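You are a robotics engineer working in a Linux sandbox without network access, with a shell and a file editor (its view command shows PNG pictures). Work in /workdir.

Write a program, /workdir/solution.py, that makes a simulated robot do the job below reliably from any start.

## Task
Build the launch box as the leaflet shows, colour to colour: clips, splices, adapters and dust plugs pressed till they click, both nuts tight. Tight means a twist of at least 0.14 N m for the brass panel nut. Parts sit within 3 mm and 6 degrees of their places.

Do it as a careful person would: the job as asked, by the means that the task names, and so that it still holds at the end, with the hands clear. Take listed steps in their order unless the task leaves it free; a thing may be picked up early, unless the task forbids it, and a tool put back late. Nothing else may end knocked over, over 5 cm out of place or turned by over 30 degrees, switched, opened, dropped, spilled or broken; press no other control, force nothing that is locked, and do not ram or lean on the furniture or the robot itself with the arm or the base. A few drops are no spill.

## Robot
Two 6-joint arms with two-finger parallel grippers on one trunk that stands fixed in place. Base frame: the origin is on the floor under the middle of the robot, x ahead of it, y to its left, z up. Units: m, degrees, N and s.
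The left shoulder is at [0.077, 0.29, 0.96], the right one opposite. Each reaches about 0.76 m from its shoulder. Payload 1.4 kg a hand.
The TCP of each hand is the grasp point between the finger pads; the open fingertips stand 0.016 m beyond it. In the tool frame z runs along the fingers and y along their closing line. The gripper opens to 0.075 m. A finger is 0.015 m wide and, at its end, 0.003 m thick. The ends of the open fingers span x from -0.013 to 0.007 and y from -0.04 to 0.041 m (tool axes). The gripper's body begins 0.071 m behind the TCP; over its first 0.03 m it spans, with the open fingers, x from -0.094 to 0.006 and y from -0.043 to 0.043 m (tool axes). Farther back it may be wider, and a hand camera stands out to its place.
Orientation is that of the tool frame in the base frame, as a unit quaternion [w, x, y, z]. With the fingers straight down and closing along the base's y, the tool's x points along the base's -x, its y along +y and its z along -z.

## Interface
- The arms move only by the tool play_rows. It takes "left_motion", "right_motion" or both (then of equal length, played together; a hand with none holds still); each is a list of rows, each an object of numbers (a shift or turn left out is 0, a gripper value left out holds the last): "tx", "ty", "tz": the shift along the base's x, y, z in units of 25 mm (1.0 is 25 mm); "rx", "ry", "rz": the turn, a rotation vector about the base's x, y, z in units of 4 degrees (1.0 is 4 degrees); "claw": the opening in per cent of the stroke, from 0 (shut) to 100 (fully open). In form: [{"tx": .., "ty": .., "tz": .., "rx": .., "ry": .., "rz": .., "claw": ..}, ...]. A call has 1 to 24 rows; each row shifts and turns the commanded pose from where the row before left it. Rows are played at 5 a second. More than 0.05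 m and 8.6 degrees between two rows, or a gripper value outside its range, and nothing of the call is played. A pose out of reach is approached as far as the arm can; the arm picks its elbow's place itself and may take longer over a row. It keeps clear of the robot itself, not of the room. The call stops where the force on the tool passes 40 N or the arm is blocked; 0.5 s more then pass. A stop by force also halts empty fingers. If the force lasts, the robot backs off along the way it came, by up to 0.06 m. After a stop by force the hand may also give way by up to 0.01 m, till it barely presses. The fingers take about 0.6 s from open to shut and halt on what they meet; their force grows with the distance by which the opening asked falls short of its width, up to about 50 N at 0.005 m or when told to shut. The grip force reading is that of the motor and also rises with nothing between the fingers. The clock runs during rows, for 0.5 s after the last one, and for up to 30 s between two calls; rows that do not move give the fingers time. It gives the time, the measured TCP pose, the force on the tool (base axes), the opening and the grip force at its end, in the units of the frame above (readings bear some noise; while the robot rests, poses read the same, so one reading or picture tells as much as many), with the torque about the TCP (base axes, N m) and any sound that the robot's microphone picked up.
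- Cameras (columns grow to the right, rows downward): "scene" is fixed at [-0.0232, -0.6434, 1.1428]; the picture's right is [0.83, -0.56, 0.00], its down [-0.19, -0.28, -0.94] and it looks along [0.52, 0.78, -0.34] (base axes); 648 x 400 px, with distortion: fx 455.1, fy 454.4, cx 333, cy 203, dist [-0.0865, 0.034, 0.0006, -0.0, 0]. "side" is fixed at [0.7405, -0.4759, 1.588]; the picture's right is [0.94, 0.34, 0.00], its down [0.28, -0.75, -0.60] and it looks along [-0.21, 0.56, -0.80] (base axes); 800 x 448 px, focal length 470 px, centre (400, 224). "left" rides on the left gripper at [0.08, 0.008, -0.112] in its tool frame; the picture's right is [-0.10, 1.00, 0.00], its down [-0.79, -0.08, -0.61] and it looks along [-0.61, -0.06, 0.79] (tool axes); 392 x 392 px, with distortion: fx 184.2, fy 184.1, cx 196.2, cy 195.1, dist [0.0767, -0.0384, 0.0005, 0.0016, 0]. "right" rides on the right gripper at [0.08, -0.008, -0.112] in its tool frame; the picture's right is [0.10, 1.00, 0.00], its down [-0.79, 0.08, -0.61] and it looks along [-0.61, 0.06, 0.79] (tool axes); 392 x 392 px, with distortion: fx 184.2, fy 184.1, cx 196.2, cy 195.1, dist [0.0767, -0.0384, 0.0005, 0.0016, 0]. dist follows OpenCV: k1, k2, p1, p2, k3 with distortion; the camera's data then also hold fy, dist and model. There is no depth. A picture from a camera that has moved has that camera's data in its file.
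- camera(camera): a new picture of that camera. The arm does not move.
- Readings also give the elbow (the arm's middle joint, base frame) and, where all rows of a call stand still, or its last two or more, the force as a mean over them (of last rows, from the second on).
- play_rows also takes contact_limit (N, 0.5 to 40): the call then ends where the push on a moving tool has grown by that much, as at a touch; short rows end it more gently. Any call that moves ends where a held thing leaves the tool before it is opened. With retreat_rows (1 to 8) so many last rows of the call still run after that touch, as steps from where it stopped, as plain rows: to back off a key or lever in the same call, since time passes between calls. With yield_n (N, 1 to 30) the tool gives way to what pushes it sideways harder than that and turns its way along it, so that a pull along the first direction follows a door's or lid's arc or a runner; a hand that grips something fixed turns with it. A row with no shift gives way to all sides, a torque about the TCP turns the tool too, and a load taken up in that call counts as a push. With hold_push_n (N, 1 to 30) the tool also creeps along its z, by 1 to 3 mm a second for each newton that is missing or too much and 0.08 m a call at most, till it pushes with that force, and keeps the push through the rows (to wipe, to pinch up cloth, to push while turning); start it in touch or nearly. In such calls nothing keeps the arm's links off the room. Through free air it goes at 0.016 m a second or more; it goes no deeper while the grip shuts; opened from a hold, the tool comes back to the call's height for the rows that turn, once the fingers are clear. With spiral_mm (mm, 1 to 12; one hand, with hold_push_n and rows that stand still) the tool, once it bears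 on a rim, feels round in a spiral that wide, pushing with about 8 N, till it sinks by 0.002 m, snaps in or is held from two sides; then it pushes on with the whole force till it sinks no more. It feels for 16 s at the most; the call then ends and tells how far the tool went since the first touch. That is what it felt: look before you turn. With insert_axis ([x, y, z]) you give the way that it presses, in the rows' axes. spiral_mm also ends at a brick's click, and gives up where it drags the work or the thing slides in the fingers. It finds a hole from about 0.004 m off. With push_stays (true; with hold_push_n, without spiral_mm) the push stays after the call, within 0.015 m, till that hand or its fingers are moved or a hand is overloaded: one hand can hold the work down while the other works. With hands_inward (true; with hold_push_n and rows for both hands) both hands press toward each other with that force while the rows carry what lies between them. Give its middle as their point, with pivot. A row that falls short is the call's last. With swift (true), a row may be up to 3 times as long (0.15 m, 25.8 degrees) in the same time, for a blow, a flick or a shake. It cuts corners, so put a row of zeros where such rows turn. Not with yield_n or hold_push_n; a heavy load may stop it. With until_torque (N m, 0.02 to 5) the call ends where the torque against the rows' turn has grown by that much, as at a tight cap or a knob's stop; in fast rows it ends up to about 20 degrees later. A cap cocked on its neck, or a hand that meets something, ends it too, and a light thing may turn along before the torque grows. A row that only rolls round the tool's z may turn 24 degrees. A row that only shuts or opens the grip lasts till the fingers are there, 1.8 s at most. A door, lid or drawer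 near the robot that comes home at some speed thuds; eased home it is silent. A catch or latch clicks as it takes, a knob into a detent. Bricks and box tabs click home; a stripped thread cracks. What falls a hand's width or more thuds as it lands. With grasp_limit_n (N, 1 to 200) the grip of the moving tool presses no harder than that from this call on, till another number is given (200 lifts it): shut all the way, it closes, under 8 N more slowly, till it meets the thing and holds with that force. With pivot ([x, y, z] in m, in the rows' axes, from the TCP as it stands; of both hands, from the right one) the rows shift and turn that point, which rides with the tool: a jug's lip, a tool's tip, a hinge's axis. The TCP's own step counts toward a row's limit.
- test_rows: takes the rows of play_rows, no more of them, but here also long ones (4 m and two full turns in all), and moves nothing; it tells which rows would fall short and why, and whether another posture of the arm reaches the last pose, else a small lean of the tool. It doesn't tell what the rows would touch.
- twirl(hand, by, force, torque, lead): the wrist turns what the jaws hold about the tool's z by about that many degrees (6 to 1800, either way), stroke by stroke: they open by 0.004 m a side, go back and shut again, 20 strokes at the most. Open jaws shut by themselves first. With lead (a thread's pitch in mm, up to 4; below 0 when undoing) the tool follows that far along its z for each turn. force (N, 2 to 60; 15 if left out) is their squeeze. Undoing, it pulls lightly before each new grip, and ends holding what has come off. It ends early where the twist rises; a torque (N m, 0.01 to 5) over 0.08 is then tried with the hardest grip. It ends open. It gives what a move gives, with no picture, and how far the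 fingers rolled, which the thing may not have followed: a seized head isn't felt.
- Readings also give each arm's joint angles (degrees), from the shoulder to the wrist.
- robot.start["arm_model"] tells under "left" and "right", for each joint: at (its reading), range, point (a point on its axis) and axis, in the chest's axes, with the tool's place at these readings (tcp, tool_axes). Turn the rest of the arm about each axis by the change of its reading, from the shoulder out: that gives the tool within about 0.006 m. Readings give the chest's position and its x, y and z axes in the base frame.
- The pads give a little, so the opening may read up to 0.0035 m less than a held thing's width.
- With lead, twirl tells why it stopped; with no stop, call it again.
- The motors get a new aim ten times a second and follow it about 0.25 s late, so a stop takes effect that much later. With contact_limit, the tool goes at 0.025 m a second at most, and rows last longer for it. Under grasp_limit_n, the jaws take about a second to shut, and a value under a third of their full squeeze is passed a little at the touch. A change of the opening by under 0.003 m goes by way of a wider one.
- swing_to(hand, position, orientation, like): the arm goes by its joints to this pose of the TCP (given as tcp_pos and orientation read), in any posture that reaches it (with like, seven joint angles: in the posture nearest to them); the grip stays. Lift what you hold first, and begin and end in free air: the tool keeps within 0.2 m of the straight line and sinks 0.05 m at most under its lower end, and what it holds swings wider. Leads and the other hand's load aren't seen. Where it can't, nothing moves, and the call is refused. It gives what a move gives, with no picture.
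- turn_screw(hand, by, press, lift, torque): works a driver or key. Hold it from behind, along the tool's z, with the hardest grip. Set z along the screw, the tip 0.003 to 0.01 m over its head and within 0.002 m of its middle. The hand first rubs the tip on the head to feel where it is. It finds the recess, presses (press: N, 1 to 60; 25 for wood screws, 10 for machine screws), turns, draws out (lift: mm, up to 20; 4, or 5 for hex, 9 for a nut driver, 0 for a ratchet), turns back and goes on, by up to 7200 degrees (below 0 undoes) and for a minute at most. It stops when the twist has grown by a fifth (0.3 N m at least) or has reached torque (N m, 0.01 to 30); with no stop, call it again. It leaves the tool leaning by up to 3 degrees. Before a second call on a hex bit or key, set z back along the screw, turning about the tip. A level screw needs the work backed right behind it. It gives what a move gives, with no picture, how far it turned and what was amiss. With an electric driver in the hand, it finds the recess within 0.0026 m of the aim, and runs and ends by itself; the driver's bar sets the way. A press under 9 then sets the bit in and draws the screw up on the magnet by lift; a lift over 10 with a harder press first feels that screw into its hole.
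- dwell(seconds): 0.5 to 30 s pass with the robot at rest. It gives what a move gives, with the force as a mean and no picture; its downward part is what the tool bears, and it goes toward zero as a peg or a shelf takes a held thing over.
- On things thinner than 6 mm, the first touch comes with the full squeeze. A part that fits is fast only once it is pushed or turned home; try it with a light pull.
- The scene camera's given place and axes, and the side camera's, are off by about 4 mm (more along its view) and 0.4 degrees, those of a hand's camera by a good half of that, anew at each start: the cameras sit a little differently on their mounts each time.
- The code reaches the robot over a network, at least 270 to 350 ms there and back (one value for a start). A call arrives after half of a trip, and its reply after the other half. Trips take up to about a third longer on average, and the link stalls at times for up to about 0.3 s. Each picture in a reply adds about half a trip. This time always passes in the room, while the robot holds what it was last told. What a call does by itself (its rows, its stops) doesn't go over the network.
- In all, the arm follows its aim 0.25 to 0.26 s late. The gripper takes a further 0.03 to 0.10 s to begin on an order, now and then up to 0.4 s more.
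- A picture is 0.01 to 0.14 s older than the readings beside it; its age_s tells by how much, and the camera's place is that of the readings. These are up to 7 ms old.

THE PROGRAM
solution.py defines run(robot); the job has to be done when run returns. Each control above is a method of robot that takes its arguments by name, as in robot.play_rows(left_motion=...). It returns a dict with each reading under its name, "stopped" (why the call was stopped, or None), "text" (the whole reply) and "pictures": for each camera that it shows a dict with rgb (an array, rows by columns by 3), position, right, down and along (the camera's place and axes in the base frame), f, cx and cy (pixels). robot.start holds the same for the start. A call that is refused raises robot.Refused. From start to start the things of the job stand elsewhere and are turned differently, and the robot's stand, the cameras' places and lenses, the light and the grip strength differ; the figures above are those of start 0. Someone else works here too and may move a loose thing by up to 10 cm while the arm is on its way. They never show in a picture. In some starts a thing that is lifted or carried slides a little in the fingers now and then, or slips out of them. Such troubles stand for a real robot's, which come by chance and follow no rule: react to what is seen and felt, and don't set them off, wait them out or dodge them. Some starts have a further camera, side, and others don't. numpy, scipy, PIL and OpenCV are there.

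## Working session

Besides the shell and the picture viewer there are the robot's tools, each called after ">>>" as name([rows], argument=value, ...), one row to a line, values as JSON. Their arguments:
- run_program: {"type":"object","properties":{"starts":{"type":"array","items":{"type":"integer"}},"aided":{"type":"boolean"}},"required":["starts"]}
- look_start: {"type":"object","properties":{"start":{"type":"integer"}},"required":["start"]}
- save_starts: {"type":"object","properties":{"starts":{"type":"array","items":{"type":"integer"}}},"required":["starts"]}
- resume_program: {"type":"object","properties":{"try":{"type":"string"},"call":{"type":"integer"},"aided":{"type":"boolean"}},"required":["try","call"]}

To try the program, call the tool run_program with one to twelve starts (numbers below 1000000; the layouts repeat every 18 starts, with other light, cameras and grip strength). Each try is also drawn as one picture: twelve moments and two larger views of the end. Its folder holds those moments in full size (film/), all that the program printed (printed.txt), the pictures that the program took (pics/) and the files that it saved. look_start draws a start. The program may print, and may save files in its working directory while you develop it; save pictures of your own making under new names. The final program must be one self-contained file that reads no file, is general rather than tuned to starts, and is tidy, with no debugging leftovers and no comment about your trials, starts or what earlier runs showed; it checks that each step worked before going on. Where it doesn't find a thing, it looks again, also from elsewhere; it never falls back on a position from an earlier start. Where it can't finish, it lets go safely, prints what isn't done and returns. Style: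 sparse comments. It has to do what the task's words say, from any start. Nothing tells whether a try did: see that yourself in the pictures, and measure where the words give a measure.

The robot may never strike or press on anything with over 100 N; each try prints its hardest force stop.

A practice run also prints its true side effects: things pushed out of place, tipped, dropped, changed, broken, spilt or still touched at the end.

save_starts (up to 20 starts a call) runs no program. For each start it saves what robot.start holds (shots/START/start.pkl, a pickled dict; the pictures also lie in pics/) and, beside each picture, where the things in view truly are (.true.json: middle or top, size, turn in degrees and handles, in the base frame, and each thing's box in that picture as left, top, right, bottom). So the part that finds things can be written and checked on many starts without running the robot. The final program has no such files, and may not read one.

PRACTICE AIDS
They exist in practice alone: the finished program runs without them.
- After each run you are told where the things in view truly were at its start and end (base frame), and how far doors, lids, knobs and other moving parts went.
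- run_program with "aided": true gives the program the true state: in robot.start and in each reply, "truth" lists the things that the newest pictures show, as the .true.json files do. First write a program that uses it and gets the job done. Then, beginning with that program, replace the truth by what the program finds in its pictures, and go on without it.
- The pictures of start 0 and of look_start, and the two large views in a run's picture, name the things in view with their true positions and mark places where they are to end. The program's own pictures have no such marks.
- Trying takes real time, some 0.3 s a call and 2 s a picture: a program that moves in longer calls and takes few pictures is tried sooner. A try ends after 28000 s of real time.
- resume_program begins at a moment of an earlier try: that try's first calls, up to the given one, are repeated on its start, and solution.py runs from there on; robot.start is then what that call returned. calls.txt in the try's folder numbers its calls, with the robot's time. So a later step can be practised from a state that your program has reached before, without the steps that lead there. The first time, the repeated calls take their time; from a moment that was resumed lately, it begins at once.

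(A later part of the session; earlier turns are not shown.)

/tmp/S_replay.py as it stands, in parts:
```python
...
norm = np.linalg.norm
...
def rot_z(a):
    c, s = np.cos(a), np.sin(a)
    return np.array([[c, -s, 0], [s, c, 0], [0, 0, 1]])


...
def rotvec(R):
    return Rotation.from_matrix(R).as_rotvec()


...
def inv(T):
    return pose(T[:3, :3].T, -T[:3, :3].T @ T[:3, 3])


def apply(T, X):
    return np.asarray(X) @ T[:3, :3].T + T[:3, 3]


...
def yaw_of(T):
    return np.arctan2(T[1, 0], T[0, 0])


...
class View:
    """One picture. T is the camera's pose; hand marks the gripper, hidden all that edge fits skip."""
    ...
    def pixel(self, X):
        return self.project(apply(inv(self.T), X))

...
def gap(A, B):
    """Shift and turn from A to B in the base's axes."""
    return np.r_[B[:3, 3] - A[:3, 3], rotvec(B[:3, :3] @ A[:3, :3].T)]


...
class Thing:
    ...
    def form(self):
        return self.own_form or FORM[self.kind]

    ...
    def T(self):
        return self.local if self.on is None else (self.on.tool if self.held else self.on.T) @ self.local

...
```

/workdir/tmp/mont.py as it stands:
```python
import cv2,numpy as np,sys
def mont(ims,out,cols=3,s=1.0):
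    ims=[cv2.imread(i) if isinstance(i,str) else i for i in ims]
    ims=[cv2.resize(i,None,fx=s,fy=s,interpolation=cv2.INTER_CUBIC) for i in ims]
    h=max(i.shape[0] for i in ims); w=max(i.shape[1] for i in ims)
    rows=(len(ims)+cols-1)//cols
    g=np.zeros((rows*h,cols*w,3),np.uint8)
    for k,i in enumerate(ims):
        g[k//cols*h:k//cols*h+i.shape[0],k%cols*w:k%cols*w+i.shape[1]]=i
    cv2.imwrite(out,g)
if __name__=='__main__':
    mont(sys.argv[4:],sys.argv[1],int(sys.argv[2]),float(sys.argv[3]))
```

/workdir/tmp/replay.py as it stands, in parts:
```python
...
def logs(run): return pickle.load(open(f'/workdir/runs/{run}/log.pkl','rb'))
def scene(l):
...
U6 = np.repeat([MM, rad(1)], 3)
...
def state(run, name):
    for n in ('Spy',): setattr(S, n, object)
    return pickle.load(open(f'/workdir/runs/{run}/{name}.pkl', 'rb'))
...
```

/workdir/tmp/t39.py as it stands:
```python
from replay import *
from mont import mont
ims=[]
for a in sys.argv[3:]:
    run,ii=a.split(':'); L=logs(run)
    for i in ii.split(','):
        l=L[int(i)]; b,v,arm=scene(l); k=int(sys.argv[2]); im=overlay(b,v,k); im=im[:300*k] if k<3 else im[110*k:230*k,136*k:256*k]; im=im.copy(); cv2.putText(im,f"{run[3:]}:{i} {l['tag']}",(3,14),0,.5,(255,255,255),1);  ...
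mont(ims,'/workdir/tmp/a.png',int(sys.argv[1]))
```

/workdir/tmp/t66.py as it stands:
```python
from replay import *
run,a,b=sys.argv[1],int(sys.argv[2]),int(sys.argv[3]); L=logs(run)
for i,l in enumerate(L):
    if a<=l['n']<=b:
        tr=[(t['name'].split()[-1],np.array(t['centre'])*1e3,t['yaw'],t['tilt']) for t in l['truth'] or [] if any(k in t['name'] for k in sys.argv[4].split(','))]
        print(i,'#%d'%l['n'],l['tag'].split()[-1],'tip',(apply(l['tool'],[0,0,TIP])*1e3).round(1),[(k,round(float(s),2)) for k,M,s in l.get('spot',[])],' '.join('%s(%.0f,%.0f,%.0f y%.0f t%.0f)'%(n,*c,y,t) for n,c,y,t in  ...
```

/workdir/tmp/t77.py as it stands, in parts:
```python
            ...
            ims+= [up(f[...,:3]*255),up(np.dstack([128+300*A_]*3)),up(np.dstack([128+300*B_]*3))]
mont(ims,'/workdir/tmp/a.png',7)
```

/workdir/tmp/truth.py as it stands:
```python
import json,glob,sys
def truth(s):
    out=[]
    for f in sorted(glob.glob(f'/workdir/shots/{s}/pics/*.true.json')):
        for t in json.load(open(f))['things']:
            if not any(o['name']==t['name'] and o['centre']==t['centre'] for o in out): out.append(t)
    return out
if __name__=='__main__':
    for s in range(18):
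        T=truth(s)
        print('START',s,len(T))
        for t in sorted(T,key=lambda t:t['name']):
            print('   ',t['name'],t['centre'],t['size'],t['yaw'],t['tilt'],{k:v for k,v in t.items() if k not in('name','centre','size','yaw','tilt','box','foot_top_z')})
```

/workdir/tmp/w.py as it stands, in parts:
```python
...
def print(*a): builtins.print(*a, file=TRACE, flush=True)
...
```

View /workdir/tmp/b.png

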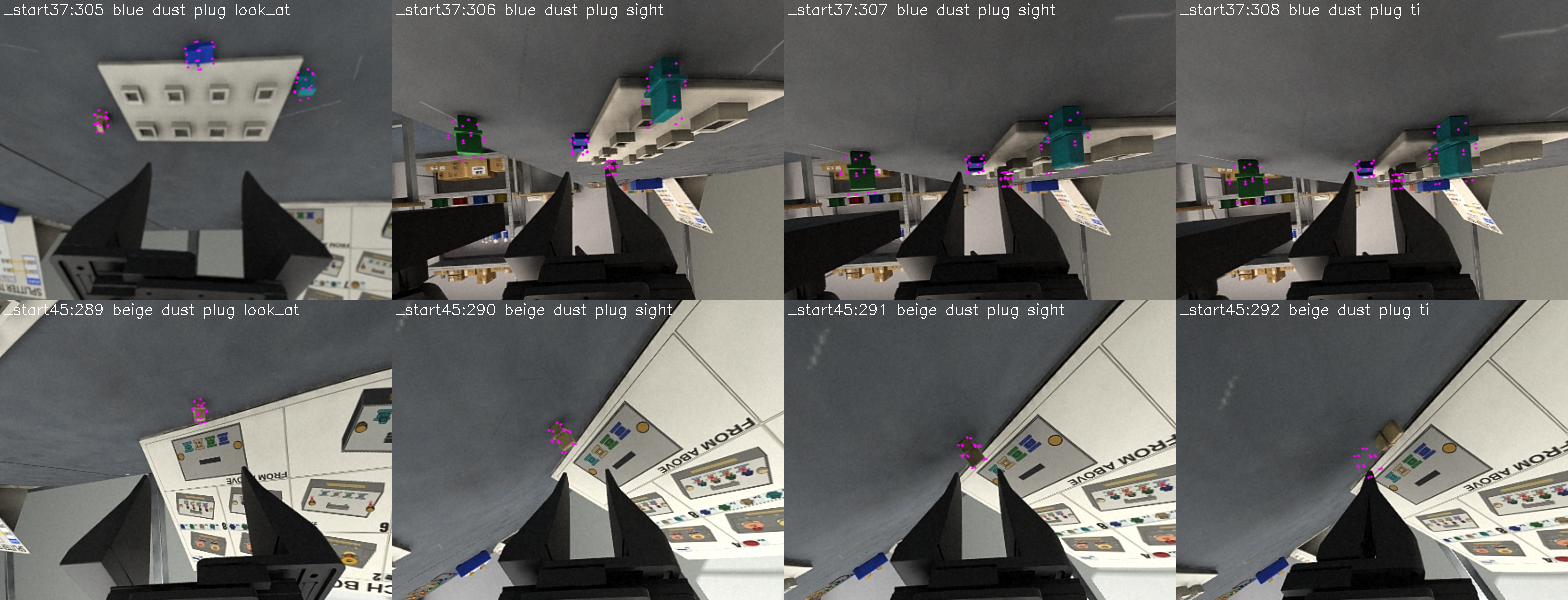

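```bash
cd /workdir; sed -n 1,62p runs/033_start37/trace.txt | grep -v "^   spool" | cut -c1-170; cd tmp; python3 - <<'E'
from replay import *
from mont import mont
j=state('033_start37','st_1263'); fx=j.bench.fixtures; print([(t.kind,(t.centre*1e3).round(),(t.form.size*1e3).round()) for t in fx])
L=logs('033_start37'); ims=[]
for i,l in enumerate(L):
    b,v,arm=scene(l); u=v.pixel(np.array([.45,-.14,.745]))
    if (u>60).all() and u[0]<330 and u[1]<170 and (apply(inv(v.T),np.array([.45,-.14,.745]))[2]>.05) and norm(v.T[:3,3]-[.45,-.14,.745])<.42:
        im=np.uint8(v.rgb[:240,:,::-1]).copy()
        for f in fx:
            if f.kind=='tray': cv2.polylines(im,[np.int32(v.pixel(apply(f.T,np.array([[1,1,0],[1,-1,0],[-1,-1,0],[-1,1,0]])*f.form.size/2)))],True,(0,0,255),1)
        cv2.putText(im,'%d #%d'%(i,l['n']),(3,14),0,.5,(255,255,255),1); ims.append(im)
print(len(ims)); mont(ims[::max(1,len(ims)//11)][:12],'/workdir/tmp/a.png',4)
E
```

```text
    0 #0 survey 
  case case/None(569,119,0.0 y4 t0) panel panel/None(534,294,0.0 y-177 t0) 
  151 #90 bring_case 
  151 #90  locate case/None(569,119,0.0 y4 t0)
  165 #94  shift case/None(570,118,0.0 y4 t0)
  165 #94   clear place/None(408,484,0.0 y108 t0) case/None(570,118,0.0 y4 t0)
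  165 #94    inspect clip/1(436,420,1.1 y0 t0)
              -> True clip/1(437,422,0.0 y-5 t0)
  176 #98    shift clip/1(437,422,0.0 y-5 t0)
  176 #98     take left clip/1(437,422,0.0 y-5 t0) G(c0.1 p0 o40)
               -> width 22.7 grip [-0.93  0.38  1.03  0.13 -0.55  0.32]
  188 #107     set_down left 
  200 #115   take left case/None(570,118,0.0 y4 t0) G(c0.6 p20 o19)
             -> width 2.7 grip [-0.62  0.06 -2.35  0.52  0.01 -0.28]
  217 #129   set_down left 
  235 #142   locate case/None(403,483,0.0 y108 t0)
  238 #144  locate case/None(402,482,0.0 y108 t0)
  254 #156 do yellow spool
  254 #156  inspect spool/3(553,459,10.0 y0 t0)
            -> True spool/3(559,461,0.0 y-1 t0)
  266 #165  take left spool/3(559,461,0.0 y-1 t0) G(c6.9 p0 o72)
            -> width 44.0 grip [ 0.14 -0.31  4.15  0.18 -0.21 -1.03]
  288 #182  fit yellow spool
  ! 183 play_rows stopped in row 1 (left hand): the held thing left the tool; the commanded pose is now the measured one []
Trying again: the left arm stopped: stopped in row 1 (left hand): the held thing left the tool; the commanded pose is now the measured one.
  296 #189 do yellow spool
  296 #189  bring_case 
  296 #189   locate case/None(401,482,0.0 y108 t0)
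  299 #191  inspect spool/3(559,463,0.0 y-1 t0)
            -> True spool/3(549,460,0.0 y-5 t0)
  308 #197  take left spool/3(549,460,0.0 y-5 t0) G(c10.8 p0 o65)
            -> width 54.9 grip [-0.72  0.34  0.62 -0.14  0.45  0.32]
  330 #215  fit yellow spool
  ! 216 play_rows stopped in row 14 (left hand): the held thing left the tool; the commanded pose is now the measured one []
Trying again: the left arm stopped: stopped in row 14 (left hand): the held thing left the tool; the commanded pose is now the measured one.
  336 #218 do yellow spool
  336 #218  bring_case 
  336 #218   locate case/None(418,486,0.0 y108 t0)
  339 #220  inspect spool/3(485,437,0.0 y-63 t0)
            -> False spool/3(485,437,0.0 y-63 t0)
  344 #222  inspect spool/3(520,442,-3.0 y0 t0)
            -> True spool/3(517,443,0.0 y1 t0)
  350 #226  take left spool/3(517,443,0.0 y1 t0) G(c6.5 p0 o72)
            -> width 58.2 grip [ 0.96  0.03 -1.36 -0.01  0.14 -1.39]
  377 #242  fit yellow spool
         slid 2.9 pic 75
            weak case 0.11 pic 75
Trying again: the case is not where it was.
  386 #246 set_down left 
  408 #260 do yellow spool
  408 #260  bring_case 
  408 #260   locate case/None(402,483,0.0 y108 t0)
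            weak case 0.03 pic 77
            weak case 0.12 pic 78
            weak case 0.03 pic 79
            weak case 0.04 pic 80
            weak panel 0.05 pic 80
            weak panel 0.01 pic 81
  425 #272   shift case/None(532,39,0.0 y-118 t0)
  425 #272    clear place/None(411,486,0.0 y-69 t0) case/None(532,39,0.0 y-118 t0)
  425 #272    take left case/None(532,39,0.0 y-118 t0) G(c0.4 p0 o19)
[('tray', array([375.,  38., 747.]), array([64., 59., 15.])), ('leaflet', array([820.,  29., 765.]), array([168., 436.,  50.])), ('tray', array([ 483., -115.,  747.]), array([ 89., 154.,  15.]))]
24
```

View /workdir/tmp/a.png

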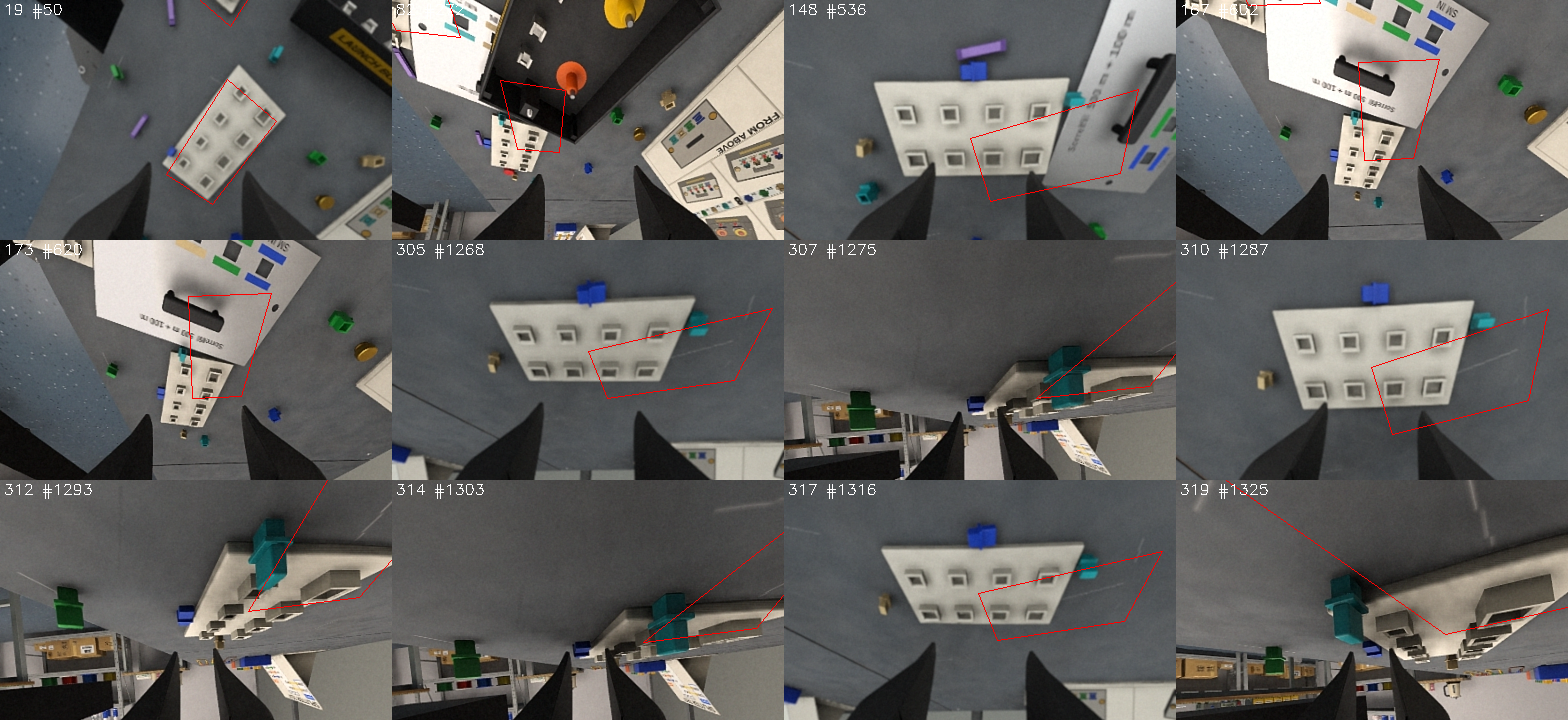

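```bash
cd /workdir/tmp; python3 t66.py 033_start37 142 252 "yellow launch,launch case" | cut -c1-190; python3 t39.py 4 1 033_start37:56,57,58,59,62,64,65,66,67,70,71,72,73,74,75,76; sed -n '166,184p' ../runs/033_start37/calls.txt | tr '\n' ';'
```

```text
50 #144 look_at tip [377.3 548.6 891.5] [('case', 0.88)] case(393,483,769 y108 t0) spool(547,462,753 y-111 t0)
51 #146 look_at tip [377.1 548.5 891.5] [('case', 0.88)] case(393,483,769 y108 t0) spool(547,462,753 y-111 t0)
52 #148 calibrate tip [358.4 538.4 908.8] [('case', 0.88), ('panel', 0.0)] case(393,483,769 y108 t0) spool(547,462,753 y-111 t0)
53 #150 calibrate tip [411.5 487.3 886.5] [('case', 0.86), ('panel', 0.84)] case(393,483,769 y108 t0) spool(547,462,753 y-111 t0)
54 #152 calibrate tip [418.9 479.1 848. ] [('case', 0.91), ('panel', 0.89)] case(393,483,769 y108 t0) spool(547,462,753 y-111 t0)
55 #154 calibrate tip [350.2 437.  908.3] [('case', 0.95), ('panel', 0.92)] case(393,483,769 y108 t0) spool(547,462,753 y-111 t0)
56 #156 calibrate tip [379.8 511.6 921.9] [('case', 0.93), ('panel', 0.8)] case(393,483,769 y108 t0) spool(547,462,753 y-111 t0)
57 #159 look_at tip [554.3 429.5 805.2] [] case(393,483,769 y108 t0) spool(547,462,753 y-111 t0)
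58 #165 look_at tip [593.  458.5 849.4] [] case(393,483,769 y108 t0) spool(547,462,753 y-111 t0)
59 #169 sight tip [562.  465.3 790.5] [] case(393,483,769 y108 t0) spool(547,462,753 y-111 t0)
60 #174 sight tip [561.2 463.4 760.8] [] case(393,483,769 y108 t0) spool(547,462,753 y-111 t0)
61 #181 take tip [556.9 463.2 751.8] [] case(393,483,769 y108 t0) spool(546,462,753 y-111 t0)
62 #191 look_at tip [419.3 417.5 880.5] [('case', 0.87)] case(393,483,769 y108 t0) spool(540,461,753 y-112 t0)
63 #195 look_at tip [584.3 435.8 838.6] [] case(393,483,769 y108 t0) spool(540,461,753 y-112 t0)
64 #197 look_at tip [582.  495.1 838.4] [] case(393,483,769 y108 t0) spool(540,461,753 y-112 t0)
65 #199 sight tip [568.5 464.  824.1] [] case(393,483,769 y108 t0) spool(540,461,753 y-112 t0)
66 #205 sight tip [552.3 458.8 762.2] [] case(393,483,769 y108 t0) spool(541,461,753 y-112 t0)
67 #214 take tip [553.2 458.3 755.4] [] case(393,483,769 y108 t0) spool(541,461,753 y-112 t0)
68 #220 look_at tip [404.9 530.8 864.3] [('case', 0.88)] case(393,483,769 y108 t0) spool(508,444,753 y-138 t0)
69 #222 look_at tip [468.7 475.4 870.8] [('case', 0.89), ('panel', 0.89)] case(393,483,769 y108 t0) spool(508,444,753 y-138 t0)
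70 #224 look_at tip [531.6 372.7 805.2] [] case(393,483,769 y108 t0) spool(508,444,753 y-138 t0)
71 #226 look_at tip [523.3 401.8 825. ] [] case(393,483,769 y108 t0) spool(508,444,753 y-138 t0)
72 #228 sight tip [519.2 437.7 822.9] [] case(393,483,769 y108 t0) spool(508,444,753 y-138 t0)
73 #232 sight tip [520.3 441.2 760.5] [] case(393,483,769 y108 t0) spool(508,444,753 y-138 t0)
74 #241 take tip [517.9 441.1 757.3] [] case(395,483,770 y109 t0) spool(509,445,753 y-138 t0)
75 #244 fit tip [387.8 440.3 826. ] [('case', 0.11)] case(485,486,808 y-31 t23) spool(376,441,822 y87 t8)
76 #251 set_down tip [498.2 178.8 813.8] [] case(554,84,804 y-111 t18) spool(492,188,811 y12 t14)
166 270.6 s play_rows;167 271.0 s camera;168 272.5 s dwell;169 272.9 s camera;170 274.8 s play_rows;171 275.8 s swing_to;172 276.9 s swing_to;173 278.0 s swing_to;174 278.4 s camera;175 279.7 s swing_to;176 280.7 s swing_to;177 281.8 s swing_to;178 282.9 s swing_to;179 284.0 s swing_to;180 285.8 s play_rows;181 286.2 s camera;182 288.3 s play_rows;183 289.4 s play_rows;184 290.4 s swing_to;
```

View /workdir/tmp/a.png

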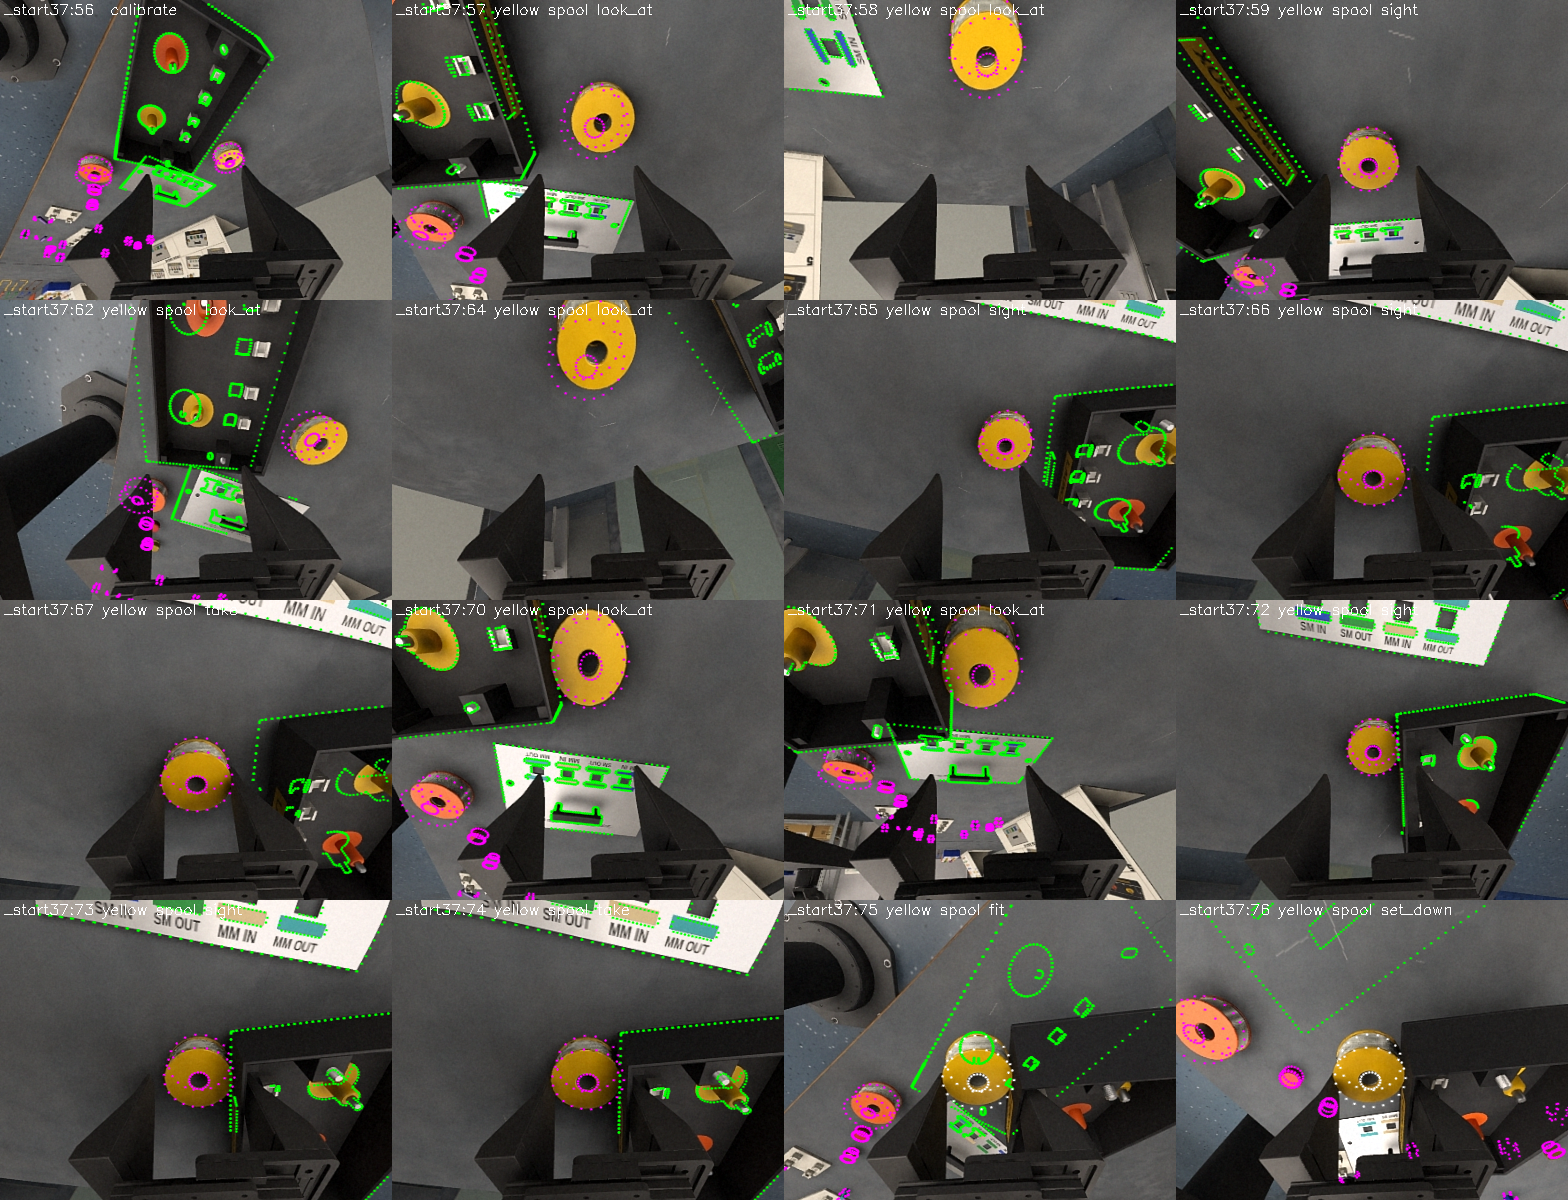

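```bash
cd /workdir; for s in 38 48 52; do grep -B4 -A1 -E "held thing left|slipped out" runs/033_start$s/trace.txt | grep -v "^Trying again: the [lr]" | cut -c1-140; echo; done; sed -n '63,72p' runs/033_start37/trace.txt | cut -c1-140; sed -n '183,192p' runs/033_start37/calls.txt | tr '\n' ';'; cd tmp; python3 - <<'E'
from replay import *
L=logs('033_start37')
for i in list(range(50,57))+[62,68,69]:
    l=L[i]; v=View(l['pic']); M=[M for k,M,s in l['spot'] if k=='case'][0]; T=l['T']@M
    print(i,'q',np.degrees(l['q']).round(1),'age',round(l['pic'].get('age_s',0),2),'case',(T[:3,3]*1e3).round(1),'tilt',np.degrees(rotvec(T[:3,:3]@rot_z(-yaw_of(T)))).round(2),'yaw %.1f'%np.degrees(yaw_of(T)), 'rep', (gap(v.T,l['T'])/U6).round(1))
E
```

```text
            -> True plug/3(342,33,0.0 y-6 t0)
 2063 #1360  take left plug/3(342,33,0.0 y-6 t0) G(c3.0 p0 o22)
            -> width 5.0 grip [-0.85 -0.   -0.15  0.    0.25 -0.  ]
 2076 #1369  fit beige dust plug
  ! 1370 play_rows stopped in row 12 (left hand): the held thing left the tool; the commanded pose is now the measured one []
 2085 #1375 do beige dust plug

 1258 #911  inspect nut/3(518,-422,1.2 y0 t0)
            -> True nut/3(519,-422,0.0 y6 t0)
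 1266 #916  shift nut/3(519,-422,0.0 y6 t0)
 1266 #916   take right nut/3(519,-422,0.0 y6 t0) G(c0.5 p20 o37)
Trying again: the nut has slipped out.
  ! 928 play_rows stopped in row 1 (right hand): the held thing left the tool; the commanded pose is now the measured one []
 1288 #933 do nut 2

            -> True spool/3(431,129,0.0 y-5 t0)
  271 #165  take left spool/3(431,129,0.0 y-5 t0) G(c6.5 p0 o72)
            -> width 55.1 grip [ 0.3   0.03  2.18  0.06 -0.09  0.12]
  289 #177  fit yellow spool
  ! 178 play_rows stopped in row 2 (left hand): the held thing left the tool; the commanded pose is now the measured one []
  296 #183 do yellow spool

Trying again: the case has slipped out.
  ! 290 play_rows stopped in row 1 (left hand): the held thing left the tool; the commanded pose is now the measured one []
Trying again: the left arm stopped: stopped in row 1 (left hand): the held thing left the tool; the commanded pose is now the measured one.
  457 #295 do yellow spool
  457 #295  bring_case 
  457 #295   locate case/None(555,22,0.0 y-117 t0)
  461 #299   shift case/None(532,40,0.0 y-116 t0)
  461 #299    clear place/None(408,491,0.0 y-71 t0) case/None(532,40,0.0 y-116 t0)
  461 #299    take left case/None(532,40,0.0 y-116 t0) G(c0.4 p0 o19)
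              -> width 2.7 grip [ 0.75 -0.16 -0.66 -0.22 -0.32 -0.13]
183 289.4 s play_rows;184 290.4 s swing_to;185 291.5 s play_rows;186 292.6 s swing_to;187 293.8 s play_rows;188 295.3 s play_rows;189 296.4 s swing_to;190 299.1 s play_rows;191 299.4 s camera;192 302.2 s play_rows;50 q [ 43.2  33.8  77.5  71.9  -1.9 -76.3] age 0.04 case [402.  481.9 741.2] tilt [-0.21  0.4  -0.  ] yaw 108.2 rep [-3.   1.   4.2  1.4 -3.6 -1.5]
51 q [ 43.2  33.8  77.5  71.9  -1.9 -76.3] age 0.04 case [402.3 482.2 741.1] tilt [-0.07  0.24  0.  ] yaw 108.2 rep [-3.1  1.2  4.3  1.4 -3.6 -1.5]
52 q [ 52.9  16.9 104.4  52.9  17.4 -91.8] age 0.02 case [402.  482.4 741.2] tilt [ 0.03 -0.08 -0.  ] yaw 108.1 rep [-6.6 -0.3  6.5  2.3 -3.2 -1.5]
53 q [ 30.8  45.1  60.6  81.8  -0.8 -32.8] age 0.04 case [399.9 481.3 740.6] tilt [-0.26  1.08  0.  ] yaw 108.2 rep [-5.   4.5 -2.2  0.7 -4.  -1.1]
54 q [33.9 32.5 90.7 49.2 18.5  7.9] age 0.02 case [401.2 482.1 740.4] tilt [ 0.25 -0.01 -0.  ] yaw 108.3 rep [-1.8  6.7 -4.5  1.3 -3.8 -1.4]
55 q [24.1 26.2 85.8 78.6  8.6 50.2] age 0.04 case [399.3 481.2 740.2] tilt [ 0.02 -0.11  0.  ] yaw 108.3 rep [ 0.4  7.  -5.4  0.1 -4.2 -0.8]
56 q [35.4 18.1 93.  61.4 17.2 73.4] age 0.03 case [401.3 481.7 740.6] tilt [-0.06 -0.07  0.  ] yaw 108.1 rep [ 3.1  8.7  0.9  1.1 -3.8 -1.6]
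62 q [11.2 31.7 83.6 70.7 -1.1 71.9] age 0.04 case [418.1 486.4 748.9] tilt [ 0.52 -1.51 -0.  ] yaw 108.1 rep [ 4.4  4.5 -0.3 -0.4 -4.  -1.2]
68 q [ 46.6  45.1  70.5  75.   17.1 -71. ] age 0.02 case [400.9 479.9 739.9] tilt [-0.11  0.   -0.  ] yaw 108.1 rep [-6.6  0.9  0.9  1.8 -3.9 -1.4]
69 q [17.4 45.9 61.9 77.3 -0.4 82.1] age 0.03 case [401.9 482.7 739.7] tilt [ 0.22 -0.39 -0.  ] yaw 108.2 rep [ 3.2  5.4 -0.3 -0.3 -3.8 -1.1]
```

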